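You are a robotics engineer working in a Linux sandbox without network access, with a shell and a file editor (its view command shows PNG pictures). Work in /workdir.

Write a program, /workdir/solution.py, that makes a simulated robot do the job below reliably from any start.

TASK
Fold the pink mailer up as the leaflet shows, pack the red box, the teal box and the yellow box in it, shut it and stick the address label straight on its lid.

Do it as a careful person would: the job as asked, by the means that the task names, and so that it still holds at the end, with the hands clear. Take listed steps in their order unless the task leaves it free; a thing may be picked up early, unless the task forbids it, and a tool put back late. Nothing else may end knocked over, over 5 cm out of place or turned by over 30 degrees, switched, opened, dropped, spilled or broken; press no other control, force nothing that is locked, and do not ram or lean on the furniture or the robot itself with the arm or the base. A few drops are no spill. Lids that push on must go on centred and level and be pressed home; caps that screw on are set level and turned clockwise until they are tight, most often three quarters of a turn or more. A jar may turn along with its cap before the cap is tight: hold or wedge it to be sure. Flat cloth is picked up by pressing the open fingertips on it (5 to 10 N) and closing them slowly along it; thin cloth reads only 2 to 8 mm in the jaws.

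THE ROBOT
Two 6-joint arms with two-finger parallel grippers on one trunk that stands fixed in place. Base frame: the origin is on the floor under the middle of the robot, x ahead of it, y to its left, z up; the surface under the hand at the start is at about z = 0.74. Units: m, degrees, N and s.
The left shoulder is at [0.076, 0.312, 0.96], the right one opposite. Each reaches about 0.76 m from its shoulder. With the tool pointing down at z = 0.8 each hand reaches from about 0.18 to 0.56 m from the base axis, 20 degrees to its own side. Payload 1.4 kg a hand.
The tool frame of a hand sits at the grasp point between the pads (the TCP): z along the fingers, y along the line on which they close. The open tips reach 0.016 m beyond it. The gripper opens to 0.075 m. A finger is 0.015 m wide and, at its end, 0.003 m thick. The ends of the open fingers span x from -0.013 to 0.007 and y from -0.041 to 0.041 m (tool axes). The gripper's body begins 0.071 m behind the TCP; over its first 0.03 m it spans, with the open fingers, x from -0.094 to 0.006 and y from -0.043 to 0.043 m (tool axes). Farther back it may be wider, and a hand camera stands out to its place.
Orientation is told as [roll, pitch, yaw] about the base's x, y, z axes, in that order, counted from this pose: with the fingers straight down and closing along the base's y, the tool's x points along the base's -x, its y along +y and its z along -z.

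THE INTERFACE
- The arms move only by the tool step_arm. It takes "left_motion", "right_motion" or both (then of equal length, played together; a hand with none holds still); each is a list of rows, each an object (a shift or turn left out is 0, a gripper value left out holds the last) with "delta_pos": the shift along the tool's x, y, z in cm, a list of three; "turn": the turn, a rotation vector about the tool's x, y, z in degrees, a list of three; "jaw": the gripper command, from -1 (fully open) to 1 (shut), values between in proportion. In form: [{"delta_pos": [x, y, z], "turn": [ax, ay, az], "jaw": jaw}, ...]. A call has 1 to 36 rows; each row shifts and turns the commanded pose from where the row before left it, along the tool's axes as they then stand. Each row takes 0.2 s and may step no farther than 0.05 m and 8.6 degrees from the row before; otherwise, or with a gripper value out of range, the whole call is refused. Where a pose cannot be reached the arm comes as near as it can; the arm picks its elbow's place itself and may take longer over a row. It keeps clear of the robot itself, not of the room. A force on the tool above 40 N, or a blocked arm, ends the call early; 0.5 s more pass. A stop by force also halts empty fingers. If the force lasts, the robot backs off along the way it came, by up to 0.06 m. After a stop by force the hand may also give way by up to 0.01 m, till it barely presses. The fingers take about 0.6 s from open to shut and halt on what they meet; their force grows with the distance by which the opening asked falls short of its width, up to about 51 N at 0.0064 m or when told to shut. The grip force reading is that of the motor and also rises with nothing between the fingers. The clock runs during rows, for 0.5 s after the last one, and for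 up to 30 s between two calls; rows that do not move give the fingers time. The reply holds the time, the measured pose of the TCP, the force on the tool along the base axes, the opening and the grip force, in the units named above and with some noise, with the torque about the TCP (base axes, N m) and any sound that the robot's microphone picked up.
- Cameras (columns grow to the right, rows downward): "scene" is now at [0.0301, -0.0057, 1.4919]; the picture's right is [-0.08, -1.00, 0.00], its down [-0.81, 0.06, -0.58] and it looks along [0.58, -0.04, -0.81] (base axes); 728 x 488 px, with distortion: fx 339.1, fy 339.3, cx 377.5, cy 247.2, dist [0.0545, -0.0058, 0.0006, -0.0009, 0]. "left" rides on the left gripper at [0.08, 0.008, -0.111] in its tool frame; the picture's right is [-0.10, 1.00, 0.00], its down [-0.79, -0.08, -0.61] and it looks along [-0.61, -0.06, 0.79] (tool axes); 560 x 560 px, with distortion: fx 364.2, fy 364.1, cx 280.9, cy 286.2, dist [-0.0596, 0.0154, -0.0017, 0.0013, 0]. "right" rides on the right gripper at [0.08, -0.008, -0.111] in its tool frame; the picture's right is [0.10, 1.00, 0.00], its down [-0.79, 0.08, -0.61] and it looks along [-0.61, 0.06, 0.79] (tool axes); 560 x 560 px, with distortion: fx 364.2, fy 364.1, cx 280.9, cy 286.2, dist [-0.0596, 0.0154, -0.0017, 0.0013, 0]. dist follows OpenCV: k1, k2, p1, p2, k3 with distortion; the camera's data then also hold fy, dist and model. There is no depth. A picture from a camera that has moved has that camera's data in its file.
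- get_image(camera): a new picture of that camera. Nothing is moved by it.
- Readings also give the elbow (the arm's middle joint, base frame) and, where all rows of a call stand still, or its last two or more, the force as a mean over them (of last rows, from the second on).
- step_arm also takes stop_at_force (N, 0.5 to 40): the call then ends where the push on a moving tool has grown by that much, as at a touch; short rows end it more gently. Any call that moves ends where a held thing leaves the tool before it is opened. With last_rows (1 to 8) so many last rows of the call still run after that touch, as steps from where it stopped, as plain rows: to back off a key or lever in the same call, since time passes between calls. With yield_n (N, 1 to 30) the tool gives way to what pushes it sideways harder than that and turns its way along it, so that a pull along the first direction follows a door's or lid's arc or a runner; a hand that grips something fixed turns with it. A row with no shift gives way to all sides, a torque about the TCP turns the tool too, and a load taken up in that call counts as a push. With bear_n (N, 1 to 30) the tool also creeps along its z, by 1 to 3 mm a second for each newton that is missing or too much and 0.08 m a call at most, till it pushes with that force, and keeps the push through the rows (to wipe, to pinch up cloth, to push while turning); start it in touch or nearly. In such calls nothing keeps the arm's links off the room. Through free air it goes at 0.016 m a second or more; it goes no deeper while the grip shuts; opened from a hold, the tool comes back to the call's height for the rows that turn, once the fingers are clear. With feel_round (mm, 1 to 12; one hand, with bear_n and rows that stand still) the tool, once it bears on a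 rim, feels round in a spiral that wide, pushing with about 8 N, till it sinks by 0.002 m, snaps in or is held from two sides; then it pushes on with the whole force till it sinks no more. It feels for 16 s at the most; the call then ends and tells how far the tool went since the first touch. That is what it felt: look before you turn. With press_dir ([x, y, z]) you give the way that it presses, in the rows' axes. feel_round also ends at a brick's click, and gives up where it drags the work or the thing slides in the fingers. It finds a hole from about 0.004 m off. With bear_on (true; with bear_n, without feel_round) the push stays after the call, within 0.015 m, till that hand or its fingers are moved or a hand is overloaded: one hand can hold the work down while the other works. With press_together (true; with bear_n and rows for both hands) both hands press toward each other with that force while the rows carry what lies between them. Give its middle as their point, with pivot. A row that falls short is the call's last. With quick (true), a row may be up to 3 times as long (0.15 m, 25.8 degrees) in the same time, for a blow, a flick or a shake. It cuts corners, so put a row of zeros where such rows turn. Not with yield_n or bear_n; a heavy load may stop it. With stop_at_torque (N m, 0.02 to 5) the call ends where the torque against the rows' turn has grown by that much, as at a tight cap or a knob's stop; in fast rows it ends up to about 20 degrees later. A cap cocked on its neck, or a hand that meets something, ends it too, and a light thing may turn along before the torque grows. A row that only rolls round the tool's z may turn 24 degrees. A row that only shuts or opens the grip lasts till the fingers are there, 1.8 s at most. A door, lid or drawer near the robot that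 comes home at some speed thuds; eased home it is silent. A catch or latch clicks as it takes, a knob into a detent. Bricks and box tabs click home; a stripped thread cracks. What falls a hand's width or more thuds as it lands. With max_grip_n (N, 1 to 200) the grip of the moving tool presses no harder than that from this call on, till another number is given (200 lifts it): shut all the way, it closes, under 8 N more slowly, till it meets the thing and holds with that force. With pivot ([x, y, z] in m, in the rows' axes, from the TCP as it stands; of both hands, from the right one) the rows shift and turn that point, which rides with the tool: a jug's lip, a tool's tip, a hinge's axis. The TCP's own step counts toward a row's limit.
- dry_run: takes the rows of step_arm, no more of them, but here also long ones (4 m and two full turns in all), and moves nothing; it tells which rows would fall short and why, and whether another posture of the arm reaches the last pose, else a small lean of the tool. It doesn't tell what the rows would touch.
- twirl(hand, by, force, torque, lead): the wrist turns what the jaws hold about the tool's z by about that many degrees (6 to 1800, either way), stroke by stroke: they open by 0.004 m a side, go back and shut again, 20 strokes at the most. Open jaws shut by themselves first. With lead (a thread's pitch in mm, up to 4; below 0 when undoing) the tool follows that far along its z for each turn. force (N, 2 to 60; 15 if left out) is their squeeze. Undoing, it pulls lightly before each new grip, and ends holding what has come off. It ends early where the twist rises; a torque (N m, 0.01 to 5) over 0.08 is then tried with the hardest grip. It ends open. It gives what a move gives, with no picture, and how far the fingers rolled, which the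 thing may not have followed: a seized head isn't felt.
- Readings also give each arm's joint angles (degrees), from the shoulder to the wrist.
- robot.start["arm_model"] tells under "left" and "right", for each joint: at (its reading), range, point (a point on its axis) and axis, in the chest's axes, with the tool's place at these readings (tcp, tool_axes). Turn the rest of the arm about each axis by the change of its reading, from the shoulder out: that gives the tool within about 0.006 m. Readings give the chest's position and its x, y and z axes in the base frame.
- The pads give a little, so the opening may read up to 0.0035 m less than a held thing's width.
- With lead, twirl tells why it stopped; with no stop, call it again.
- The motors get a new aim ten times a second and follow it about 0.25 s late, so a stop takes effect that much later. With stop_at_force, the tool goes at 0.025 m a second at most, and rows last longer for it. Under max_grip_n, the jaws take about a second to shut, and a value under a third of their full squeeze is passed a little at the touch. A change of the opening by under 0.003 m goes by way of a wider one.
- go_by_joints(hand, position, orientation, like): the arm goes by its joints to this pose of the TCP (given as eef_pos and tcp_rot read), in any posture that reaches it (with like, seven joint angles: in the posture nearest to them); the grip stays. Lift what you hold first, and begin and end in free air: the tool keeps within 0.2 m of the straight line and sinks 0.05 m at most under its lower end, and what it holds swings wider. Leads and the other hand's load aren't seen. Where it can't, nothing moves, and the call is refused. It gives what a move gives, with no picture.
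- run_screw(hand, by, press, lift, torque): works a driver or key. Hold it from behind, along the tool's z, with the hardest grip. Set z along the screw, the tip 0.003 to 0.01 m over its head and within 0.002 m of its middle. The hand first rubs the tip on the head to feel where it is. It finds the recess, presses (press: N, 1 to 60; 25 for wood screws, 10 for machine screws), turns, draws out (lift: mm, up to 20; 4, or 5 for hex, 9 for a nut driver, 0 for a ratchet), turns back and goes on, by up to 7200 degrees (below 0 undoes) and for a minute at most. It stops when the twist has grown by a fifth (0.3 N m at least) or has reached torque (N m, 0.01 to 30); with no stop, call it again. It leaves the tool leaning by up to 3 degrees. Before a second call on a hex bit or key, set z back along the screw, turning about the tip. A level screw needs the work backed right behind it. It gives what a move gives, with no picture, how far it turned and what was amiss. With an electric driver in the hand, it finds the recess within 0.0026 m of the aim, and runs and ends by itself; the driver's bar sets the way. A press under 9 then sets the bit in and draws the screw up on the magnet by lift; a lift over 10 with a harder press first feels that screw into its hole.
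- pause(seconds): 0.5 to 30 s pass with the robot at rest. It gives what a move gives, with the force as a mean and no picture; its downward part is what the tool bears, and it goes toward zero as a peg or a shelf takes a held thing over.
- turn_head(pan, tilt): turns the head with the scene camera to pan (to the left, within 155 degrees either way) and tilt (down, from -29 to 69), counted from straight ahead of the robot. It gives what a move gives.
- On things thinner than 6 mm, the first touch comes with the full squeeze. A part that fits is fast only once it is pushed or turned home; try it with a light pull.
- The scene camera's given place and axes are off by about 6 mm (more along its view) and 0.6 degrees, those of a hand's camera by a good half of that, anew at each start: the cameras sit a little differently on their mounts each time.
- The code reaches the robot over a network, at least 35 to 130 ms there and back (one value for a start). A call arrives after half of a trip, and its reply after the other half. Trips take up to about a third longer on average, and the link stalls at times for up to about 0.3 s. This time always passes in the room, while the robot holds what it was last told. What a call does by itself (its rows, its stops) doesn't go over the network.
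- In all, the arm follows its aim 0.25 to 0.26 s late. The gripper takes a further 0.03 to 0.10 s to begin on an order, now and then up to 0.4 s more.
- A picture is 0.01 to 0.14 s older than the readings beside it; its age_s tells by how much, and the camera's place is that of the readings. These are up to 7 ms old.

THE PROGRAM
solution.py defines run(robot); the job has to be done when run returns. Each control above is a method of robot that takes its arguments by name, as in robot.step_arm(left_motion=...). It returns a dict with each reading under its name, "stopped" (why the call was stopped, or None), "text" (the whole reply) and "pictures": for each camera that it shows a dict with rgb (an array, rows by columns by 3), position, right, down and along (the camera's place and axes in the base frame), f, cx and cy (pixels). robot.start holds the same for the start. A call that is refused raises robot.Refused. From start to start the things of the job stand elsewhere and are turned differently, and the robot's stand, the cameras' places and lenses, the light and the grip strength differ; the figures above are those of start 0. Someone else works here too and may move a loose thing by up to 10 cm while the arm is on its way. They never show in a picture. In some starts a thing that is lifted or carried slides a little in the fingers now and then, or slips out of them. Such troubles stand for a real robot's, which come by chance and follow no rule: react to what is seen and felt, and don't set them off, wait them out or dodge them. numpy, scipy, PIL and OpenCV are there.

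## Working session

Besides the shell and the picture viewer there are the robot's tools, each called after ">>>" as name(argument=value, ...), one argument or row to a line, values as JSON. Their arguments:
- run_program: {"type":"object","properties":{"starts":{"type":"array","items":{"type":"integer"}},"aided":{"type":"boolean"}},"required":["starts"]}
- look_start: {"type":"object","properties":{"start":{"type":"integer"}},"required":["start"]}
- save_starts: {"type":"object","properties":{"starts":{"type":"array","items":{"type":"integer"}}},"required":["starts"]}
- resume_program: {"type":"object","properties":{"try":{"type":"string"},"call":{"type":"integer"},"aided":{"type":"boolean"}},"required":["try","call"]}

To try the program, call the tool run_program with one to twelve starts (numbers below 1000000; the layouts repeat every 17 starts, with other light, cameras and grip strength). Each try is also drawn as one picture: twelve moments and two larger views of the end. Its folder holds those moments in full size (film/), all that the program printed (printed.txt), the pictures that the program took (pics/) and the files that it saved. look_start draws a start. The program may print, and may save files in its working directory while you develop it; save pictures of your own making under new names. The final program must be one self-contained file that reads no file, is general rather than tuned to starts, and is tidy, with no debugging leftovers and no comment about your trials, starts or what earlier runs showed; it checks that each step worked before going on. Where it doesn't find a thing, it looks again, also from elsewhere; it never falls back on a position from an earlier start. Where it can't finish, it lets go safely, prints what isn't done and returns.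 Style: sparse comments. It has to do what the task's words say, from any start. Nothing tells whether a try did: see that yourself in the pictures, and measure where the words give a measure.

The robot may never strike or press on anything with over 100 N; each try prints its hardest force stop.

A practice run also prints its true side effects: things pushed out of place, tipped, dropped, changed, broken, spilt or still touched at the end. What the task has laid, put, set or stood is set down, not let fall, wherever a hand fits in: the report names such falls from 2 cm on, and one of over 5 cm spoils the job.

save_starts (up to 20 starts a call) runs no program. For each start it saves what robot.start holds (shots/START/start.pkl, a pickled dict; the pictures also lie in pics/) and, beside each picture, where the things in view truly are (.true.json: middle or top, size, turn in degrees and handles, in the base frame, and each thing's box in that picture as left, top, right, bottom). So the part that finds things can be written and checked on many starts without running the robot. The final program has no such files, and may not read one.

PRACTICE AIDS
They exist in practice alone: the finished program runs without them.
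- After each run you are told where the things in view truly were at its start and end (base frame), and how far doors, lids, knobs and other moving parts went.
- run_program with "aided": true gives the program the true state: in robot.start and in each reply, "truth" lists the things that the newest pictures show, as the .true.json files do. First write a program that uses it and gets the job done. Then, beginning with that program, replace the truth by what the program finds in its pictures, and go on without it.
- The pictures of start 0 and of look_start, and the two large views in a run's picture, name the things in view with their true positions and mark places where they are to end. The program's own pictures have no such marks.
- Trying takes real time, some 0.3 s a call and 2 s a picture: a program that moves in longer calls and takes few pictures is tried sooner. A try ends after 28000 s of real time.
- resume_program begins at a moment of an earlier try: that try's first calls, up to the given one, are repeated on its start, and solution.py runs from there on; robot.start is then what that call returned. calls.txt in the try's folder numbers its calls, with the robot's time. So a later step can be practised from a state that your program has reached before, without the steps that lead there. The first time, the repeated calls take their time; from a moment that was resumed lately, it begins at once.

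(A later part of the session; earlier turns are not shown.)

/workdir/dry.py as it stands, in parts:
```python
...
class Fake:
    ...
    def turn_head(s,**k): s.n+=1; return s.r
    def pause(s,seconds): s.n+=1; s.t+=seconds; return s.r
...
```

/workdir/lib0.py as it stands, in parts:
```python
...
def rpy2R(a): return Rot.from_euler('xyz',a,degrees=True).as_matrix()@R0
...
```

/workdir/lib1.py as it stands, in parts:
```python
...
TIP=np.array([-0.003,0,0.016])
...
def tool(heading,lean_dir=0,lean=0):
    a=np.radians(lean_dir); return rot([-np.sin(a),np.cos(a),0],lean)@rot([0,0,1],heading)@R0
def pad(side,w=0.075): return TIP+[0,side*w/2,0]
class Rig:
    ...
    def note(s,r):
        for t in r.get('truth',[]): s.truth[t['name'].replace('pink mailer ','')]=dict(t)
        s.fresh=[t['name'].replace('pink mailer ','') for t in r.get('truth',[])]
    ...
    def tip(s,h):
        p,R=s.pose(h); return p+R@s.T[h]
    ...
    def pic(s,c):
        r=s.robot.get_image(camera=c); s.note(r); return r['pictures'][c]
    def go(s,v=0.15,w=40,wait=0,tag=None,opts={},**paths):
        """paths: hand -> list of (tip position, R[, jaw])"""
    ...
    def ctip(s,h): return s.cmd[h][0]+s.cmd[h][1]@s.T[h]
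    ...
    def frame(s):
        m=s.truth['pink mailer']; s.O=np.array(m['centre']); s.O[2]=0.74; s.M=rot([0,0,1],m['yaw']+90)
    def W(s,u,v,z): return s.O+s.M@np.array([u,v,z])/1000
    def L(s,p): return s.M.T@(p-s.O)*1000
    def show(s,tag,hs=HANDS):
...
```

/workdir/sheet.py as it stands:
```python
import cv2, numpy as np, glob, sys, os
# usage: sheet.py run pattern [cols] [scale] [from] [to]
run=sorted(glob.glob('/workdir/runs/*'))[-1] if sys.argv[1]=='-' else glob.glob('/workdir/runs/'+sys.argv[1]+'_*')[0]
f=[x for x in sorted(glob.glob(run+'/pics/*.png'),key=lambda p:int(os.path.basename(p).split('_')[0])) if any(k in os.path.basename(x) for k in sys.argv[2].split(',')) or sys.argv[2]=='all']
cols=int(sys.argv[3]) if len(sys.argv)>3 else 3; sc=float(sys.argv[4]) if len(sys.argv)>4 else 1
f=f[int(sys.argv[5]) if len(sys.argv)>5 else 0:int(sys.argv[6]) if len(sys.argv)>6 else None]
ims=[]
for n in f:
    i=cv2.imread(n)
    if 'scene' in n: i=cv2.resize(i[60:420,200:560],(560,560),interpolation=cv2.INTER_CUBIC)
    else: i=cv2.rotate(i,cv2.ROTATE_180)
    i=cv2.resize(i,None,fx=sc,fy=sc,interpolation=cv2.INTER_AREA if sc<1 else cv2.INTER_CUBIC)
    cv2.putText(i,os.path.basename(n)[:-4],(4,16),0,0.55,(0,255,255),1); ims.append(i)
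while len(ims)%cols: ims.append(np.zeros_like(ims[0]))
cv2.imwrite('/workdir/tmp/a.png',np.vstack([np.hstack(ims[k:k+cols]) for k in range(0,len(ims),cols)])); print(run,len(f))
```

>>> run_program(
  starts=[10],
  aided=true,
)

```text
start 10: the program ran to its end; ended at 51 s after 34 calls; force stops 0; side effects: gift mailer is still touched; picture: runs/010_start10/film.png
truly, at the start (base frame, m): pink mailer middle [0.449, 0.056, 0.741], turned -52.0 degrees; red box middle [0.506, 0.323, 0.761], turned -109.0 degrees; pink mailer inside top [0.452, 0.059, 0.742], turned -52.0 degrees; teal box middle [0.425, 0.351, 0.761], turned -109.0 degrees; yellow box middle [0.345, 0.378, 0.76], turned -109.0 degrees; address label middle [0.462, -0.295, 0.815], turned -72.0 degrees; pink mailer left inner wall middle [0.333, 0.204, 0.741], turned to -0.0 degrees (shut 90.0, open 0.0); pink mailer front wall middle [0.381, 0.003, 0.741], turned to 0.0 degrees (shut 90.0, open 0.0); pink mailer left wall top middle [0.353, 0.178, 0.741], turned to -0.0 degrees (shut 90.0, open 0.0); pink mailer left front ear middle [0.312, 0.092, 0.741], turned to 0.0 degrees (shut 90.0, open 0.0); pink mailer left outer wall middle [0.374, 0.152, 0.741], turned to -0.0 degrees (shut 90.0, open 0.0); pink mailer left back ear middle [0.446, 0.198, 0.741], turned to -0.0 degrees (shut 90.0, open 0.0); pink mailer right front ear middle [0.452, -0.085, 0.741], turned to 0.0 degrees (shut 90.0, open 0.0); purple gift board middle [0.425, 0.351, 0.746], turned -109.0 degrees; pink mailer left lid wing middle [0.52, 0.247, 0.741], turned to -0.1 degrees (shut 90.0, open 0.0); pink mailer right outer wall middle [0.525, -0.039, 0.741], turned to 0.0 degrees (shut 90.0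, open 0.0)
truly, at the end (base frame, m): pink mailer middle [0.45, 0.056, 0.741], turned -52.0 degrees; red box middle [0.506, 0.323, 0.761], turned -109.0 degrees; pink mailer inside top [0.453, 0.059, 0.742], turned -52.0 degrees; teal box middle [0.425, 0.351, 0.761], turned -109.0 degrees; yellow box middle [0.345, 0.378, 0.76], turned -109.0 degrees; address label middle [0.462, -0.295, 0.815], turned -72.0 degrees; pink mailer left outer wall middle [0.374, 0.152, 0.741], turned to 0.0 degrees (shut 90.0, open 0.0); pink mailer left back ear middle [0.447, 0.198, 0.741], turned to 0.0 degrees (shut 90.0, open 0.0); pink mailer right front ear middle [0.454, -0.086, 0.741], turned to -0.0 degrees (shut 90.0, open 0.0); pink mailer left wall top middle [0.354, 0.178, 0.741], turned to -0.0 degrees (shut 90.0, open 0.0); pink mailer back wall middle [0.518, 0.11, 0.741], turned to 0.0 degrees (shut 90.0, open 0.0); pink mailer front wall middle [0.382, 0.002, 0.741], turned to 0.0 degrees (shut 90.0, open 0.0); pink mailer right outer wall middle [0.526, -0.039, 0.741], turned to -0.0 degrees (shut 90.0, open 0.0); pink mailer left inner wall middle [0.333, 0.203, 0.741], turned to -0.0 degrees (shut 90.0, open 0.0); pink mailer right wall top middle [0.547, -0.066, 0.741], turned to -0.0 degrees (shut 90.0, open 0.0); pink mailer left front ear middle [0.313, 0.092, 0.741], turned to 0.0 degrees (shut 90.0, open 0.0)
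truly, parts that move: pink mailer left inner wall turns from 90 (shut) to 0 (open) degrees: -0 at the start, -0 to -0 on the way, -0 at the end; pink mailer front wall turns from 90 (shut) to 0 (open) degrees: 0 at the start, 0 to 0 on the way, 0 at the end; pink mailer left wall top turns from 90 (shut) to 0 (open) degrees: -0 at the start, -0 to -0 on the way, -0 at the end; pink mailer left front ear turns from 90 (shut) to 0 (open) degrees: 0 at the start, 0 to 0 on the way, 0 at the end; pink mailer left outer wall turns from 90 (shut) to 0 (open) degrees: -0 at the start, -0 to -0 on the way, 0 at the end; pink mailer left back ear turns from 90 (shut) to 0 (open) degrees: -0 at the start, -0 to -0 on the way, 0 at the end; pink mailer right front ear turns from 90 (shut) to 0 (open) degrees: 0 at the start, 0 to 0 on the way, -0 at the end; pink mailer left lid wing turns from 90 (shut) to 0 (open) degrees: -0.1 at the start, -0.1 to -0.1 on the way, -0.1 at the end
above  l c[35 70 40] m[33.3 75. 41.8] e[0 0 0] F[1. -0.4 -1.1] | M[0 0 1] -52/0 
down  l c[35 70 -20] m[37. 66.8 3.3] e[-1 0 0] F[-2.2 2.7 10.3] | M[0 0 1] -52/0 
above  r c[-132 -65 40] m[-137.3 -66.1 42.3] e[0 0 -1] F[-0.7 0.7 0.9] | M[0 0 1] -52/0 
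down  r c[-132 -65 0] m[-129.2 -66.6 5.9] e[0 0 -1] F[0.3 -0.5 2.4] | M[0 0 1] -52/0 
down  r c[-132 -65 -10] m[-129. -66.9 5.2] e[0 0 -1] F[-1. -0.2 8.7] | M[0 0 1] -52/0 
push  r c[-120 -65 -7] m[-128.9 -67.5 4.9] e[0 1 -1] F[-3.8 0.6 7.3] | M[0 0 1] -52/0 
push  r c[-115 -65 -7] m[-128.7 -67.  4.4] e[0 3 -1] F[-5.7 0.5 7.7] | M[0 0 1] -52/0 
push  r c[-110 -65 -7] m[-128.3 -66.9 4.2] e[0 3 -1] F[-5. 0.2 9. ] | M[1 -1 1] -52/0 
push  r c[-105 -65 -7] m[-128.1 -66.6 3.7] e[0 4 -1] F[-6. 0.3 9.2] | M[1 -1 1] -52/0 
push  r c[-100 -65 -7] m[-128.1 -67.  3.6] e[0 5 -1] F[-6.5 -0.1 8.8] | M[1 -1 1] -52/0 
push  r c[-95 -65 -7] m[-127.9 -66.6 3. ] e[0 6 -1] F[-6.4 0.9 9.4] | M[1 -1 1] -52/0 
arc  r c[-98 -65 0] m[-127.6 -67.  3.6] e[0 6 -1] F[-3.7 0.2 8.1] | M[1 -1 1] -52/0 
arc  r c[-98 -65 4] m[-127.7 -67.1 3.9] e[0 6 -1] F[-2.5 -0.5 6. ] | M[1 -1 1] -52/0 
arc  r c[-97 -65 7] m[-127.4 -66.8 4.5] e[0 6 -1] F[-2.3 0. 3.5] | M[1 -1 1] -52/0 
arc  r c[-97 -65 11] m[-125.6 -67.  4.8] e[0 6 -1] F[-2.2 0.3 2.6] | M[1 -1 1] -52/0 
arc  r c[-95 -65 14] m[-107.7 -67.7 8.2] e[0 2 -1] F[-0.5 0.2 0.1] | M[1 -1 1] -52/0 
arc  r c[-92 -65 21] m[-97.9 -67.7 14.3] e[0 1 -1] F[0.1 0.1 0.6] | M[1 -1 1] -52/0 
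arc  r c[-86 -65 30] m[-87.5 -67.9 25.6] e[0 0 -1] F[-0.7 0.1 -1. ] | M[1 -1 1] -52/0 
arc  r c[-77 -65 36] m[-76.8 -67.8 37.2] e[0 -1 -1] F[-0.6 -0.4 0.1] | M[1 -1 1] -52/0 
arc  r c[-67 -65 41] m[-65.5 -68. 44.3] e[0 -1 -1] F[-1.5 -0.5 0. ] | M[1 -1 1] -52/0 
arc  r c[-56 -65 42] m[-54.7 -68.5 45.8] e[0 -1 -1] F[-0.8 0.3 0.1] | M[1 -1 1] -52/0 
arc  r c[-45 -65 41] m[-43.7 -68.9 44. ] e[0 -1 -1] F[-2. -0.1 0.1] | M[1 -1 1] -52/0 
away  r c[-100 -65 50] m[-103.4 -67.5 42.4] e[0 1 0] F[1.8 0.1 -0.6] | M[1 -1 1] -52/0 
wait  | M[1 -1 1] -52/0 
wait  | M[1 -1 1] -52/0 
wait  | M[1 -1 1] -52/0
```

```bash
cd /workdir; cat > body.py <<'EOF'
def touch(g,h,u,v,R,jaw=1,z0=14):
    g.go(**{h:(g.W(u,v,z0+10),R,jaw)})
    g.go(**{h:(g.W(u,v,z0),R,jaw)},v=0.05)
    e=g.L(g.tip(h))-[u,v,z0]
    g.go(**{h:(g.W(u-e[0],v-e[1],-4-e[2]),R,jaw)},v=0.04,wait=1)
    return g.L(g.ctip(h)),g.L(g.tip(h))
def run(robot):
    g=Rig(robot); g.frame(); W=g.W; M=g.M
    D=rpy2R([0,0,0])
    g.go(left=([0.3,0.45,0.94],D,1),right=([0.3,-0.45,0.94],D,1),v=0.22)
    robot.turn_head(pan=0,tilt=62)
    g.pic('scene')
    RL=M@tool(-70,110,15)
    g.go(left=(W(35,70,40),RL,1))
    g.go(left=(W(35,70,-20),RL,1),v=0.04,wait=2)
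    for name,RR,T in (('side0',tool(90,0,0),TIP),('side-8',tool(90,0,8),TIP),('side+8',tool(90,180,8),TIP),('heel',tool(0,180,3),TIP+[-.004,0,0]),('pad',tool(90,180,7),pad(1))):
        RR=M@RR; g.T['right']=T; print(name)
        g.go(right=(W(-135,-60,40),RR,1 if name!='pad' else -1))
        c,m=touch(g,'right',-127,-60,RR,1 if name!='pad' else -1); g.show('land',['right'])
        u=c[0]+24
        g.go(right=(W(u,c[1],m[2]-4),RR),v=0.04,wait=1,tag='push')
        for dz in (0,4,8,13,20):
            g.go(right=(W(u,c[1],m[2]+dz),RR),v=0.02,wait=1,tag='up')
        g.pic('right')
        g.go(right=(W(-135,c[1],25),RR),v=0.05,tag='away')
EOF
./mk; python3 dry.py 10
```

```text
20:28:12

calls 65 time 74
```

>>> run_program(
  starts=[10],
  aided=true,
)

```text
start 10: the program ran to its end; ended at 76 s after 65 calls; force stops 0; side effects: gift mailer is still touched; picture: runs/011_start10/film.png
truly, at the start (base frame, m): pink mailer middle [0.449, 0.056, 0.741], turned -52.0 degrees; red box middle [0.506, 0.323, 0.761], turned -109.0 degrees; pink mailer inside top [0.452, 0.059, 0.742], turned -52.0 degrees; teal box middle [0.425, 0.351, 0.761], turned -109.0 degrees; yellow box middle [0.345, 0.378, 0.76], turned -109.0 degrees; address label middle [0.462, -0.295, 0.815], turned -72.0 degrees; pink mailer left inner wall middle [0.333, 0.204, 0.741], turned to -0.0 degrees (shut 90.0, open 0.0); pink mailer front wall middle [0.381, 0.003, 0.741], turned to 0.0 degrees (shut 90.0, open 0.0); pink mailer left wall top middle [0.353, 0.178, 0.741], turned to -0.0 degrees (shut 90.0, open 0.0); pink mailer left front ear middle [0.312, 0.092, 0.741], turned to 0.0 degrees (shut 90.0, open 0.0); pink mailer left outer wall middle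 [0.374, 0.152, 0.741], turned to -0.0 degrees (shut 90.0, open 0.0); pink mailer left back ear middle [0.446, 0.198, 0.741], turned to -0.0 degrees (shut 90.0, open 0.0); pink mailer right front ear middle [0.452, -0.085, 0.741], turned to 0.0 degrees (shut 90.0, open 0.0); purple gift board middle [0.425, 0.351, 0.746], turned -109.0 degrees; pink mailer left lid wing middle [0.52, 0.247, 0.741], turned to -0.1 degrees (shut 90.0, open 0.0); pink mailer right outer wall middle [0.525, -0.039, 0.741], turned to 0.0 degrees (shut 90.0, open 0.0)
truly, at the end (base frame, m): pink mailer middle [0.452, 0.056, 0.741], turned -51.0 degrees; red box middle [0.506, 0.323, 0.761], turned -109.0 degrees; pink mailer inside top [0.455, 0.059, 0.742], turned -51.0 degrees; teal box middle [0.425, 0.351, 0.761], turned -109.0 degrees; yellow box middle [0.345, 0.378, 0.76], turned -109.0 degrees; pink mailer right front ear middle [0.456, -0.085, 0.741], turned to -0.0 degrees (shut 90.0, open 0.0); pink mailer left outer wall middle [0.375, 0.151, 0.741], turned to 0.0 degrees (shut 90.0, open 0.0); pink mailer left back ear middle [0.447, 0.198, 0.741], turned to 0.0 degrees (shut 90.0, open 0.0); pink mailer front wall middle [0.384, 0.002, 0.741], turned to 0.8 degrees (shut 90.0, open 0.0); pink mailer left wall top middle [0.354, 0.177, 0.741], turned to -0.0 degrees (shut 90.0, open 0.0); pink mailer back wall middle [0.519, 0.111, 0.741], turned to 0.1 degrees (shut 90.0, open 0.0); pink mailer left inner wall middle [0.333, 0.202, 0.741], turned to -0.0 degrees (shut 90.0, open 0.0); pink mailer right outer wall middle [0.528, -0.039, 0.741], turned to 0.0 degrees (shut 90.0, open 0.0); pink mailer left front ear middle [0.314, 0.09, 0.741], turned to -0.0 degrees (shut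 90.0, open 0.0); pink mailer left lid wing middle [0.52, 0.248, 0.741], turned to -0.1 degrees (shut 90.0, open 0.0); pink mailer right wall top middle [0.549, -0.065, 0.741], turned to -0.0 degrees (shut 90.0, open 0.0)
truly, parts that move: pink mailer left inner wall turns from 90 (shut) to 0 (open) degrees: -0 at the start, -0 to -0 on the way, -0 at the end; pink mailer front wall turns from 90 (shut) to 0 (open) degrees: 0 at the start, 0 to 2.6 on the way, 0.8 at the end; pink mailer left wall top turns from 90 (shut) to 0 (open) degrees: -0 at the start, -0 to -0 on the way, -0 at the end; pink mailer left front ear turns from 90 (shut) to 0 (open) degrees: 0 at the start, 0 to 0 on the way, -0 at the end; pink mailer left outer wall turns from 90 (shut) to 0 (open) degrees: -0 at the start, -0 to -0 on the way, 0 at the end; pink mailer left back ear turns from 90 (shut) to 0 (open) degrees: -0 at the start, -0 to -0 on the way, 0 at the end; pink mailer right front ear turns from 90 (shut) to 0 (open) degrees: 0 at the start, 0 to 0 on the way, -0 at the end; pink mailer left lid wing turns from 90 (shut) to 0 (open) degrees: -0.1 at the start, -0.1 to -0 on the way, -0.1 at the end
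 c[-101 -60 7] m[-114.9 -60.5 1.7] e[0 3 -1] F[-1.2 -1.2 -0.5] | M[1 -1 1] -51/0 FW3
up   r c[-101 -60 12] m[-114.9 -60.  2.4] e[0 3 0] F[-1.3 -0.2 -1.2] | M[1 -1 1] -51/0 FW3
up   r c[-101 -60 19] m[-109. -60.3 10.4] e[0 2 0] F[-0.8 -0. -1.3] | M[1 -1 1] -51/0 
away  r c[-135 -60 25] m[-138.9 -60.6 19.9] e[0 2 0] F[1.6 -0.5 -0.3] | M[2 -1 1] -51/0 
side+8
land  r c[-127 -60 -8] m[-123.9 -59.1 2.7] e[0 0 0] F[-0.7 0.1 6.8] | M[2 -1 1] -51/0 
push  r c[-103 -60 -1] m[-112.2 -59.7 3.3] e[0 2 0] F[-1.7 0.1 0.8] | M[2 -1 1] -51/0 
up   r c[-103 -60 3] m[-112.1 -60.2 3.5] e[0 1 0] F[-1.9 -0.7 -0.8] | M[2 -1 1] -51/0 
up   r c[-103 -60 7] m[-111.8 -59.9 3.7] e[0 1 0] F[-0.9 -0.5 -0.6] | M[2 -1 1] -51/0 
up   r c[-103 -60 11] m[-111.4 -60.2 4.9] e[0 1 0] F[-0.5 0.2 -0.3] | M[2 -1 1] -51/0 FW1
up   r c[-103 -60 16] m[-111.4 -59.5 5.5] e[0 2 0] F[-0.6 -0.4 0. ] | M[2 -1 1] -51/0 FW1
up   r c[-103 -60 23] m[-108.8 -60. 13.7] e[0 1 0] F[0. 0.4 -0.9] | M[2 -1 1] -51/0 FW1
away  r c[-135 -60 25] m[-139. -59.7 20.5] e[0 1 0] F[0.5 0.9 -0.7] | M[2 -1 1] -51/0 FW1
heel
land  r c[-123 -60 -9] m[-128.3 -59.4 0.2] e[0 0 1] F[-1.7 -0.2 3.7] | M[2 -1 1] -51/0 FW1
push  r c[-99 -60 -4] m[-110.1 -60.1 0.6] e[0 2 1] F[-2.4 -0.9 0.5] | M[2 -1 1] -51/0 
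up   r c[-99 -60 0] m[-110. -60.2 1.2] e[0 2 1] F[-2.2 0.1 0.5] | M[2 -1 1] -51/0 FW1
up   r c[-99 -60 4] m[-110. -60.4 3. ] e[0 2 1] F[-2.1 0.5 0.2] | M[2 -1 1] -51/0 FW1
up   r c[-99 -60 8] m[-110. -60.4 3.4] e[0 2 1] F[-1.6 -0.7 -0.6] | M[2 -1 1] -51/0 FW1
up   r c[-99 -60 13] m[-106.2 -60.3 7.1] e[0 2 0] F[-0.6 0.7 0.6] | M[2 -1 1] -51/0 FW1
up   r c[-99 -60 20] m[-104.7 -60.2 9.9] e[0 1 0] F[-1.2 -0.4 -0.4] | M[2 -1 1] -51/0 FW1
away  r c[-135 -60 25] m[-139.5 -59.7 21.3] e[0 1 0] F[1.5 -0.3 -1.5] | M[2 -1 1] -51/0 FW1
pad
land  r c[-125 -59 -10] m[-125.1 -59.9 0.6] e[0 0 0] F[-1. 0.5 6.1] | M[2 -2 1] -51/0 FW1
push  r c[-101 -59 -3] m[-110.6 -59.8 0.9] e[0 1 0] F[-1.7 -0.3 0.1] | M[2 -2 1] -51/0 FW1
up   r c[-101 -59 1] m[-108.7 -59.5 2.4] e[0 1 0] F[-2.7 0.3 0. ] | M[2 -2 1] -51/0 FW1
up   r c[-101 -59 5] m[-108.6 -60.  3.7] e[0 1 0] F[-2.5 -0.9 -0.3] | M[2 -2 1] -51/0 FW1
up   r c[-101 -59 9] m[-105.4 -59.8 6.4] e[0 1 0] F[0.7 -0.1 0.4] | M[2 -2 1] -51/0 FW1
up   r c[-101 -59 14] m[-105.6 -59.7 7.6] e[0 1 0] F[-1. 0.2 -0.5] | M[2 -2 1] -51/0 FW1
up   r c[-101 -59 21] m[-107.1 -59.8 10.7] e[0 1 0] F[0.3 -0.4 -0.6] | M[2 -2 1] -51/0 FW1
away  r c[-135 -59 25] m[-139.4 -60.6 21.4] e[0 1 0] F[2.4 0.2 -0.7] | M[2 -2 1] -51/0 FW1
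```

```bash
cd /workdir; head -16 runs/011_start10/printed.txt; python3 sheet.py - right 3 0.9 1
```

```text
side0
land  r c[-126 -60 -8] m[-125.3 -59.3 0.6] e[0 0 -1] F[-1.7 1.1 5.7] | M[0 0 1] -52/0 
push  r c[-102 -60 -3] m[-114.6 -59.6 0.6] e[0 2 0] F[-2.2 -0.1 1.2] | M[0 0 1] -52/0 
up   r c[-102 -60 1] m[-113.5 -59.5 1.6] e[0 2 0] F[-2.5 -0.2 0. ] | M[1 -1 1] -52/0 
up   r c[-102 -60 5] m[-113.5 -59.3 1.9] e[0 2 0] F[-2.4 -0.9 -0.5] | M[1 -1 1] -52/0 
up   r c[-102 -60 9] m[-113.7 -59.7 2.6] e[0 2 0] F[-1.2 0.1 0.2] | M[1 -1 1] -52/0 
up   r c[-102 -60 14] m[-113.6 -59.7 3.9] e[0 2 0] F[-1.4 -0.6 -0.9] | M[1 -1 1] -52/0 FW1
up   r c[-102 -60 21] m[-109.1 -59.4 9.7] e[0 1 0] F[0.5 0.6 -0.7] | M[1 -1 1] -52/0 FW1
away  r c[-135 -60 25] m[-138.8 -60.6 19.2] e[0 1 0] F[3.3 -0.2 -0.5] | M[1 -1 1] -52/0 FW1
side-8
land  r c[-125 -60 -8] m[-127.8 -60.1 -0.7] e[0 0 0] F[-2.8 0.2 2.8] | M[1 -1 1] -52/0 FW1
push  r c[-101 -60 -5] m[-114.8 -60.1 -0.8] e[0 3 0] F[-3.9 -0.1 0.6] | M[1 -1 1] -51/0 FW1
up   r c[-101 -60 -1] m[-114.8 -59.9 0.8] e[0 3 0] F[-3.9 -0.3 0.6] | M[1 -1 1] -51/0 FW2
up   r c[-101 -60 3] m[-114.8 -60.2 1.2] e[0 3 0] F[-1. 1. 0.] | M[1 -1 1] -51/0 FW3
up   r c[-101 -60 7] m[-114.9 -60.5 1.7] e[0 3 -1] F[-1.2 -1.2 -0.5] | M[1 -1 1] -51/0 FW3
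up   r c[-101 -60 12] m[-114.9 -60.  2.4] e[0 3 0] F[-1.3 -0.2 -1.2] | M[1 -1 1] -51/0 FW3
/workdir/runs/011_start10 5
```

View /workdir/tmp/a.png

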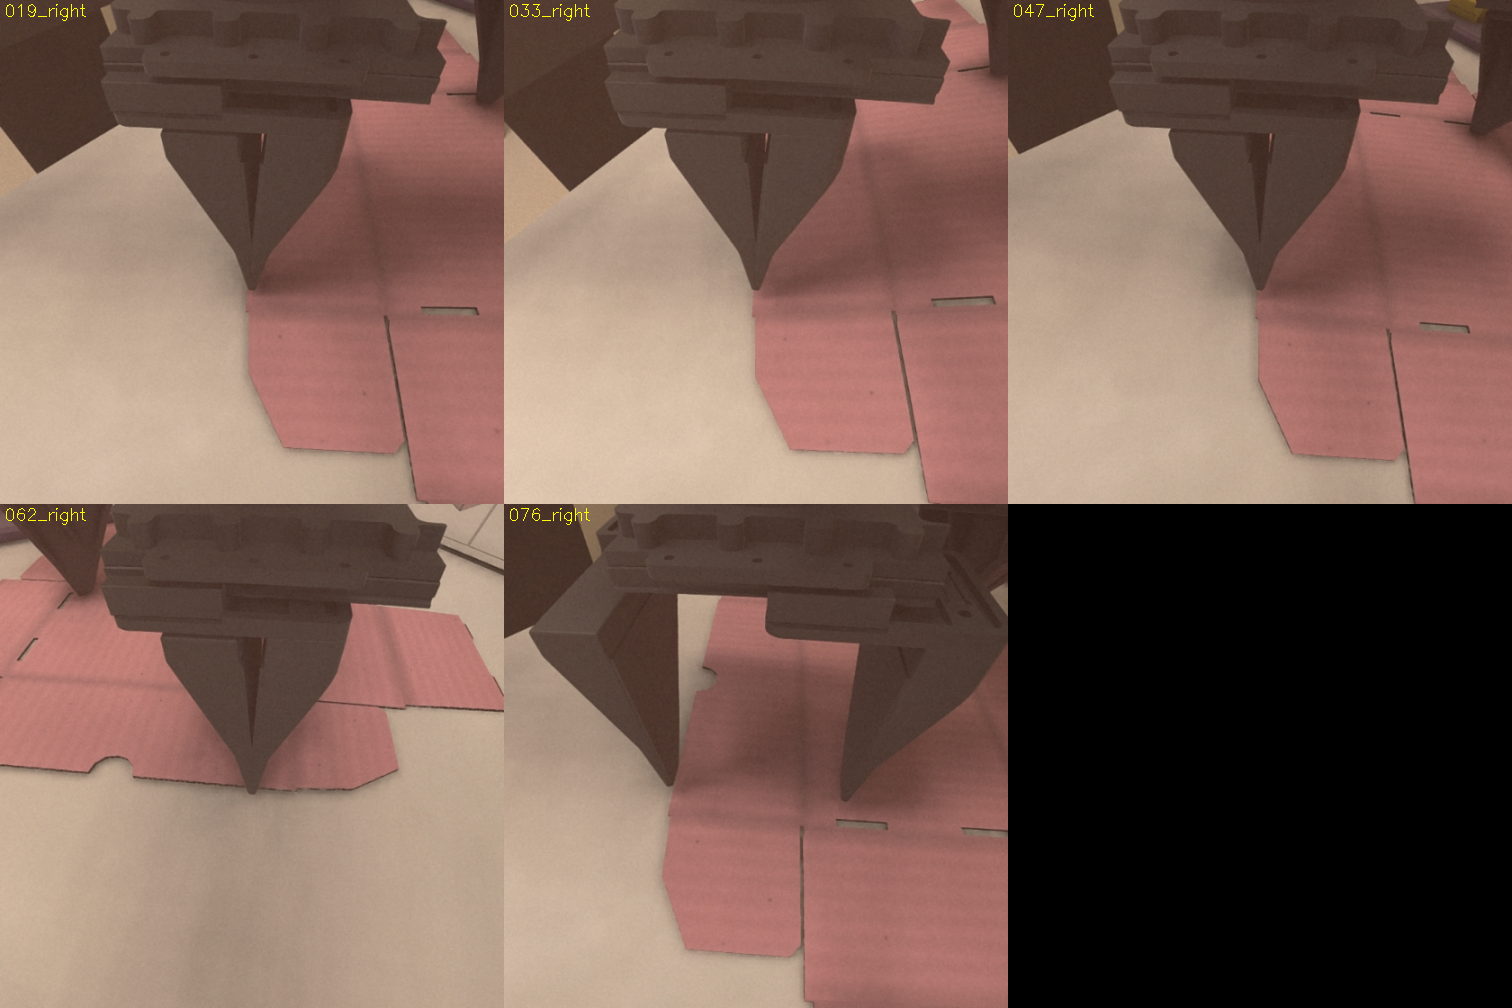

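```bash
cd /workdir; python3 - <<'EOF'
s=open('body.py').read()
a=s.index("    g.go(left=(W(35,70,-20)")
s=s[:a]+'''    g.go(left=(W(35,70,-35),RL,1),v=0.04,wait=2)
    for name,RR,T in (('side+8',tool(90,180,8),TIP),('heel',tool(0,180,10),TIP+[-.004,0,0]),('pad',tool(90,180,12),pad(1))):
        RR=M@RR; g.T['right']=T; print(name)
        g.go(right=(W(-135,-60,40),RR,1 if name!='pad' else -1))
        c,m=touch(g,'right',-124,-60,RR,1 if name!='pad' else -1); g.show('land',['right'])
        u=c[0]+22
        g.go(right=(W(u,c[1],m[2]-3),RR),v=0.04,wait=1,tag='push')
        u+=35
        g.go(right=(W(u,c[1],m[2]-4),RR),v=0.04,wait=1,tag='push')
        for dz in (3,8,13,20,28):
            g.go(right=(W(u,c[1],m[2]+dz),RR),v=0.02,wait=1,tag='up')
        g.pic('right')
        g.go(right=(W(-135,c[1],25),RR),v=0.05,tag='away')
        if g.truth['front wall']['now']>6: break
'''
open('body.py','w').write(s)
EOF
./mk; python3 dry.py 10
```

```text
20:59:27

calls 44 time 59
(37, 'arms') 0 body f-
(38, 'arms') 0 body f-
(39, 'arms') 0 body f-
(40, 'arms') 0 body f-
(41, 'arms') 0 body f-
(42, 'arms') 1 body f-
(44, 'arms') 6 body f-
```

>>> run_program(
  starts=[10],
  aided=true,
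)

```text
start 10: the program ran to its end; ended at 61 s after 44 calls; force stops 0; side effects: gift mailer is still touched; picture: runs/012_start10/film.png
truly, at the start (base frame, m): pink mailer middle [0.449, 0.056, 0.741], turned -52.0 degrees; red box middle [0.506, 0.323, 0.761], turned -109.0 degrees; pink mailer inside top [0.452, 0.059, 0.742], turned -52.0 degrees; teal box middle [0.425, 0.351, 0.761], turned -109.0 degrees; yellow box middle [0.345, 0.378, 0.76], turned -109.0 degrees; address label middle [0.462, -0.295, 0.815], turned -72.0 degrees; pink mailer left inner wall middle [0.333, 0.204, 0.741], turned to -0.0 degrees (shut 90.0, open 0.0); pink mailer front wall middle [0.381, 0.003, 0.741], turned to 0.0 degrees (shut 90.0, open 0.0); pink mailer left wall top middle [0.353, 0.178, 0.741], turned to -0.0 degrees (shut 90.0, open 0.0); pink mailer left front ear middle [0.312, 0.092, 0.741], turned to 0.0 degrees (shut 90.0, open 0.0); pink mailer left outer wall middle [0.374, 0.152, 0.741], turned to -0.0 degrees (shut 90.0, open 0.0); pink mailer left back ear middle [0.446, 0.198, 0.741], turned to -0.0 degrees (shut 90.0, open 0.0); pink mailer right front ear middle [0.452, -0.085, 0.741], turned to 0.0 degrees (shut 90.0, open 0.0); purple gift board middle [0.425, 0.351, 0.746], turned -109.0 degrees; pink mailer left lid wing middle [0.52, 0.247, 0.741], turned to -0.1 degrees (shut 90.0, open 0.0); pink mailer right outer wall middle [0.525, -0.039, 0.741], turned to 0.0 degrees (shut 90.0, open 0.0)
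truly, at the end (base frame, m): pink mailer middle [0.469, 0.059, 0.741], turned -43.0 degrees; red box middle [0.5, 0.323, 0.761], turned -110.0 degrees; pink mailer inside top [0.472, 0.062, 0.742], turned -43.0 degrees; teal box middle [0.42, 0.352, 0.761], turned -110.0 degrees; yellow box middle [0.341, 0.38, 0.76], turned -110.0 degrees; pink mailer left outer wall middle [0.379, 0.142, 0.741], turned to 0.0 degrees (shut 90.0, open 0.0); pink mailer left back ear middle [0.444, 0.199, 0.741], turned to 0.1 degrees (shut 90.0, open 0.0); pink mailer front wall middle [0.411, -0.004, 0.741], turned to 0.4 degrees (shut 90.0, open 0.0); pink mailer left wall top middle [0.355, 0.164, 0.741], turned to 0.0 degrees (shut 90.0, open 0.0); pink mailer right front ear middle [0.495, -0.08, 0.741], turned to -0.0 degrees (shut 90.0, open 0.0); pink mailer back wall middle [0.528, 0.124, 0.741], turned to 0.1 degrees (shut 90.0, open 0.0); pink mailer left inner wall middle [0.331, 0.187, 0.741], turned to -0.0 degrees (shut 90.0, open 0.0); pink mailer left front ear middle [0.328, 0.073, 0.741], turned to 0.0 degrees (shut 90.0, open 0.0); pink mailer left lid wing middle [0.509, 0.259, 0.741], turned to -0.1 degrees (shut 90.0, open 0.0); pink mailer lid middle [0.586, 0.187, 0.741], turned to -0.1 degrees (shut 90.0, open 0.0); pink mailer right outer wall middle [0.559, -0.023, 0.741], turned to 0.1 degrees (shut 90.0, open 0.0)
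truly, parts that move: pink mailer left inner wall turns from 90 (shut) to 0 (open) degrees: -0 at the start, -0 to -0 on the way, -0 at the end; pink mailer front wall turns from 90 (shut) to 0 (open) degrees: 0 at the start, 0 to 3.9 on the way, 0.4 at the end; pink mailer left wall top turns from 90 (shut) to 0 (open) degrees: -0 at the start, -0 to -0 on the way, 0 at the end; pink mailer left front ear turns from 90 (shut) to 0 (open) degrees: 0 at the start, 0 to 0 on the way, 0 at the end; pink mailer left outer wall turns from 90 (shut) to 0 (open) degrees: -0 at the start, -0 to -0 on the way, 0 at the end; pink mailer left back ear turns from 90 (shut) to 0 (open) degrees: -0 at the start, -0 to 0.1 on the way, 0.1 at the end; pink mailer right front ear turns from 90 (shut) to 0 (open) degrees: 0 at the start, 0 to 0 on the way, -0 at the end; pink mailer left lid wing turns from 90 (shut) to 0 (open) degrees: -0.1 at the start, -0.1 to -0 on the way, -0.1 at the end
side+8
land  r c[-124 -56 -7] m[-120.8 -58.7 2.8] e[0 -1 0] F[-0.7 0.2 4. ] | M[1 -1 1] -52/0 
push  r c[-102 -56 0] m[-112.8 -58.8 2.4] e[0 2 -1] F[-4.8 -1.2 3.5] | M[1 -1 1] -52/0 
push  r c[-67 -56 -1] m[-112.2 -59.9 1.2] e[-1 9 -1] F[-6.6 -0.6 3.3] | M[1 -1 1] -52/0 
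up   r c[-67 -56 6] m[-111.1 -60.3 1.8] e[-1 9 -1] F[-5.2 -1.5 0.8] | M[2 -1 1] -51/0 
up   r c[-67 -56 11] m[-109.2 -61.9 2.6] e[-1 9 -1] F[-4.4 -2.2 0.7] | M[3 -1 1] -51/0 FW1
up   r c[-67 -56 16] m[-108.9 -62.  2.9] e[-1 9 -1] F[-4.9 -0.9 0.1] | M[3 -1 1] -51/0 FW1
up   r c[-67 -56 23] m[-108.8 -62.  4.2] e[-1 9 -1] F[-4.7 -3.2 -0.3] | M[3 -1 1] -51/0 FW1
up   r c[-67 -56 31] m[-108.3 -63.  7.2] e[-1 9 -1] F[-2.5 -2.1 -1.4] | M[3 -1 1] -51/0 FW4
away  r c[-135 -56 25] m[-138.1 -59.5 19.4] e[-1 1 -1] F[2. -0.4 -0.5] | M[4 -2 1] -50/0 
heel
land  r c[-122 -59 -8] m[-124. -59.8 3.1] e[0 0 1] F[-3.2 0.5 5. ] | M[4 -2 1] -50/0 
push  r c[-100 -59 0] m[-112.1 -59.9 3. ] e[0 2 1] F[-1.8 -0. 1.8] | M[4 -2 1] -50/0 
push  r c[-65 -59 -1] m[-86.3 -61.7 2.3] e[0 4 1] F[-3.8 0.2 1.5] | M[17 -9 1] -43/0 
up   r c[-65 -59 6] m[-86.2 -62.1 2.9] e[0 4 0] F[-4.1 -1.1 -0.4] | M[17 -9 1] -43/0 
up   r c[-65 -59 11] m[-85.9 -61.4 3.9] e[0 4 0] F[-2.5 -0.9 0. ] | M[17 -9 1] -43/0 
up   r c[-65 -59 16] m[-76.8 -62. 7.2] e[0 2 0] F[-0.1 -0.3 -1.1] | M[17 -9 1] -43/0 
up   r c[-65 -59 23] m[-74.1 -62.4 10.5] e[0 2 0] F[-0.2 0.8 -1.7] | M[17 -9 1] -43/0 
up   r c[-65 -59 31] m[-70. -62.4 18.9] e[0 1 0] F[0.2 -0.8 -0.2] | M[17 -9 1] -43/0 
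away  r c[-135 -59 25] m[-137. -59.9 18.7] e[0 1 0] F[1.5 0.9 -0.5] | M[17 -9 1] -43/0 
pad
land  r c[-125 -61 -9] m[-120.8 -59.9 2.1] e[0 -1 -1] F[0. 0.5 5.2] | M[18 -10 1] -43/0 
push  r c[-103 -61 -1] m[-110. -60. 4.] e[0 1 -1] F[-1.9 -0.3 0.4] | M[18 -10 1] -43/0 
push  r c[-68 -61 -2] m[-85.6 -60.4 1.7] e[0 3 -1] F[-4.2 -0.4 1.5] | M[18 -10 1] -43/0 
up   r c[-68 -61 5] m[-85.4 -60.5 3.1] e[0 3 -1] F[-3.4 0.9 -0.1] | M[18 -10 1] -43/0 
up   r c[-68 -61 10] m[-77.8 -60.4 6.6] e[0 2 -1] F[-1.2 0.3 -0.2] | M[18 -10 1] -43/0 
up   r c[-68 -61 15] m[-76.1 -60.7 7.8] e[0 2 0] F[-0.7 -0.4 -0.6] | M[18 -10 1] -43/0 
up   r c[-68 -61 22] m[-73.7 -60.4 9.9] e[0 1 0] F[0.4 -0.2 -0.2] | M[18 -10 1] -43/0 
up   r c[-68 -61 30] m[-71.3 -59.7 17.6] e[0 1 0] F[-0.1 0.6 -0.7] | M[18 -10 1] -43/0 
away  r c[-135 -61 25] m[-135.9 -60.8 19.6] e[0 1 0] F[0.6 1.2 -0.2] | M[18 -10 1] -43/0
```

```bash
cd /workdir; cat > body.py <<'EOF'
def jw(w): return 1-2*w/0.075
def run(robot):
    g=Rig(robot); g.frame(); W=g.W; M=g.M
    D=rpy2R([0,0,0])
    g.go(left=([0.3,0.45,0.94],D,-1),right=([0.3,-0.45,0.94],D,1),v=0.22)
    robot.turn_head(pan=0,tilt=62)
    g.pic('scene')
    h='left'; R=M@tool(-90); v=35
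    g.go(left=(W(-87,v,40),R,-1))
    g.go(left=(W(-87,v,14),R,-1),v=0.05)
    e=g.L(g.tip(h))-[-87,v,14]
    g.go(left=(W(-87-e[0],v-e[1],-18-e[2]),R),v=0.04,wait=1,tag='land')
    g.pic('left')
    g.go(left=(None,None,1),wait=6,opts=dict(max_grip_n=8),tag='squeeze'); w=g.r['left_grip_width']; print(w,g.r['left_grasp_force'])
    g.pic('left')
    g.T[h]=pad(1,w+0.003); c=g.L(g.ctip(h))
    for a in (5,10,15,20,30,40,48):
        g.go(left=(W(*c),M@tool(-90,0,a)),w=15,wait=1,tag='roll'); print(g.r['left_grip_width'],g.r['left_grasp_force'])
        if a in (20,48): g.pic('left')
    g.go(left=(None,None,-1),wait=3,tag='open')
    g.go(left=(W(c[0]+10,c[1],30),None),tag='up')
    g.pic('left')
    for i in range(2):
        g.r=robot.pause(seconds=3); g.note(g.r); g.show('wait',[])
EOF
./mk; python3 dry.py 10
```

```text
21:48:23
!! margin left 0 up
calls 23 time 28
```

>>> run_program(
  starts=[10],
  aided=true,
)

```text
start 10: the program ran to its end; ended at 37 s after 23 calls; force stops 0; side effects: gift mailer is still touched; picture: runs/013_start10/film.png
truly, at the start (base frame, m): pink mailer middle [0.449, 0.056, 0.741], turned -52.0 degrees; red box middle [0.506, 0.323, 0.761], turned -109.0 degrees; pink mailer inside top [0.452, 0.059, 0.742], turned -52.0 degrees; teal box middle [0.425, 0.351, 0.761], turned -109.0 degrees; yellow box middle [0.345, 0.378, 0.76], turned -109.0 degrees; address label middle [0.462, -0.295, 0.815], turned -72.0 degrees; pink mailer left inner wall middle [0.333, 0.204, 0.741], turned to -0.0 degrees (shut 90.0, open 0.0); pink mailer front wall middle [0.381, 0.003, 0.741], turned to 0.0 degrees (shut 90.0, open 0.0); pink mailer left wall top middle [0.353, 0.178, 0.741], turned to -0.0 degrees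 (shut 90.0, open 0.0); pink mailer left front ear middle [0.312, 0.092, 0.741], turned to 0.0 degrees (shut 90.0, open 0.0); pink mailer left outer wall middle [0.374, 0.152, 0.741], turned to -0.0 degrees (shut 90.0, open 0.0); pink mailer left back ear middle [0.446, 0.198, 0.741], turned to -0.0 degrees (shut 90.0, open 0.0); pink mailer right front ear middle [0.452, -0.085, 0.741], turned to 0.0 degrees (shut 90.0, open 0.0); purple gift board middle [0.425, 0.351, 0.746], turned -109.0 degrees; pink mailer left lid wing middle [0.52, 0.247, 0.741], turned to -0.1 degrees (shut 90.0, open 0.0); pink mailer right outer wall middle [0.525, -0.039, 0.741], turned to 0.0 degrees (shut 90.0, open 0.0)
truly, at the end (base frame, m): pink mailer middle [0.444, 0.053, 0.741], turned -52.0 degrees; teal box middle [0.423, 0.349, 0.761], turned -110.0 degrees; yellow box middle [0.343, 0.378, 0.76], turned -110.0 degrees; address label middle [0.462, -0.295, 0.815], turned -72.0 degrees; pink mailer front wall middle [0.376, -0.001, 0.741], turned to 0.4 degrees (shut 90.0, open 0.0); pink mailer left front ear middle [0.307, 0.089, 0.741], turned to 0.0 degrees (shut 90.0, open 0.0); pink mailer left outer wall middle [0.369, 0.149, 0.741], turned to 0.0 degrees (shut 90.0, open 0.0); pink mailer left wall top middle [0.349, 0.175, 0.741], turned to -0.0 degrees (shut 90.0, open 0.0); pink mailer back wall middle [0.513, 0.106, 0.741], turned to 0.0 degrees (shut 90.0, open 0.0); pink mailer left inner wall middle [0.328, 0.201, 0.741], turned to -0.0 degrees (shut 90.0, open 0.0); pink mailer left back ear middle [0.442, 0.194, 0.741], turned to 0.0 degrees (shut 90.0, open 0.0); pink mailer right front ear middle [0.447, -0.089, 0.741], turned to 0.0 degrees (shut 90.0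, open 0.0); pink mailer right outer wall middle [0.52, -0.043, 0.741], turned to 0.0 degrees (shut 90.0, open 0.0); pink mailer right wall top middle [0.54, -0.07, 0.741], turned to -0.0 degrees (shut 90.0, open 0.0); pink mailer right back ear middle [0.581, 0.016, 0.741], turned to 0.0 degrees (shut 90.0, open 0.0); pink mailer lid middle [0.58, 0.159, 0.741], turned to -0.0 degrees (shut 90.0, open 0.0)
truly, parts that move: pink mailer left inner wall turns from 90 (shut) to 0 (open) degrees: -0 at the start, -0 to -0 on the way, -0 at the end; pink mailer front wall turns from 90 (shut) to 0 (open) degrees: 0 at the start, 0 to 0.7 on the way, 0.4 at the end; pink mailer left wall top turns from 90 (shut) to 0 (open) degrees: -0 at the start, -0 to -0 on the way, -0 at the end; pink mailer left front ear turns from 90 (shut) to 0 (open) degrees: 0 at the start, 0 to 0 on the way, 0 at the end; pink mailer left outer wall turns from 90 (shut) to 0 (open) degrees: -0 at the start, -0 to 0.2 on the way, 0 at the end; pink mailer left back ear turns from 90 (shut) to 0 (open) degrees: -0 at the start, -0 to -0 on the way, 0 at the end; pink mailer right front ear turns from 90 (shut) to 0 (open) degrees: 0 at the start, 0 to 0 on the way, 0 at the end; pink mailer left lid wing turns from 90 (shut) to 0 (open) degrees: -0.1 at the start, -0.1 to -0.1 on the way, -0.1 at the end
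land  l c[-88 38 -25] m[-86.2 32.7 1.8] e[-1 0 1] F[-0.7 0.8 9.3] | M[0 0 1] -52/0 
squeeze l c[-88 38 -25] m[-85.4 32.7 1.6] e[-1 -1 0] F[-0.9 1.2 12.1] | M[1 0 1] -52/0 
0.0707 5.3
roll  l c[-51 38 -25] m[-42.2 32.7 1.5] e[-1 -3 0] F[1.2 2. 7.9] | M[-2 0 1] -52/0 FW1
0.0462 0.0
roll  l c[-51 38 -25] m[-38.2 32.6 -0.1] e[-1 -3 0] F[2. 0.3 7.7] | M[-4 -1 1] -52/0 FW1
0.0285 0.3
roll  l c[-51 38 -25] m[-38. 32.3 -3.5] e[-1 -3 0] F[3.5 1.7 5.5] | M[-8 0 1] -52/0 FW1
0.0122 0.0
roll  l c[-51 38 -25] m[-39.4 32.1 -7.9] e[-1 -3 0] F[1.6 -0.7 4.2] | M[-10 0 1] -52/0 
0.0 4.8
roll  l c[-51 38 -25] m[-44.5 33. -13.6] e[-1 -1 0] F[0.5 1.9 1.7] | M[-10 0 1] -52/0 
0.0 4.9
roll  l c[-51 38 -25] m[-49.3 35.1 -19. ] e[-1 -1 0] F[-1. 2.2 1.2] | M[-10 0 1] -52/0 
0.0 4.5
roll  l c[-51 38 -25] m[-50.1 37. -21. ] e[0 -1 0] F[-1. 1.9 0.2] | M[-10 0 1] -52/0 
0.0 4.6
open  l c[-51 38 -25] m[-67.7 39.5 2.7] e[2 5 2] F[-2.3 0.6 5.9] | M[-8 0 1] -52/0 
!! margin left -6 up
   >> up ['left hand out of reach, approached as far as the arm can: row 2 (row 2: joint 4 at its end (1 is at the shoulder); short by 0.018 m and 0.0 degrees)']
up   l c[-41 38 30] m[-55.1 42.2 6.7] e[1 2 1] F[0.9 -2.9 -0.5] | M[-6 1 1] -52/0 
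wait  | M[-6 1 1] -52/0 
wait  | M[-6 1 1] -52/0
```

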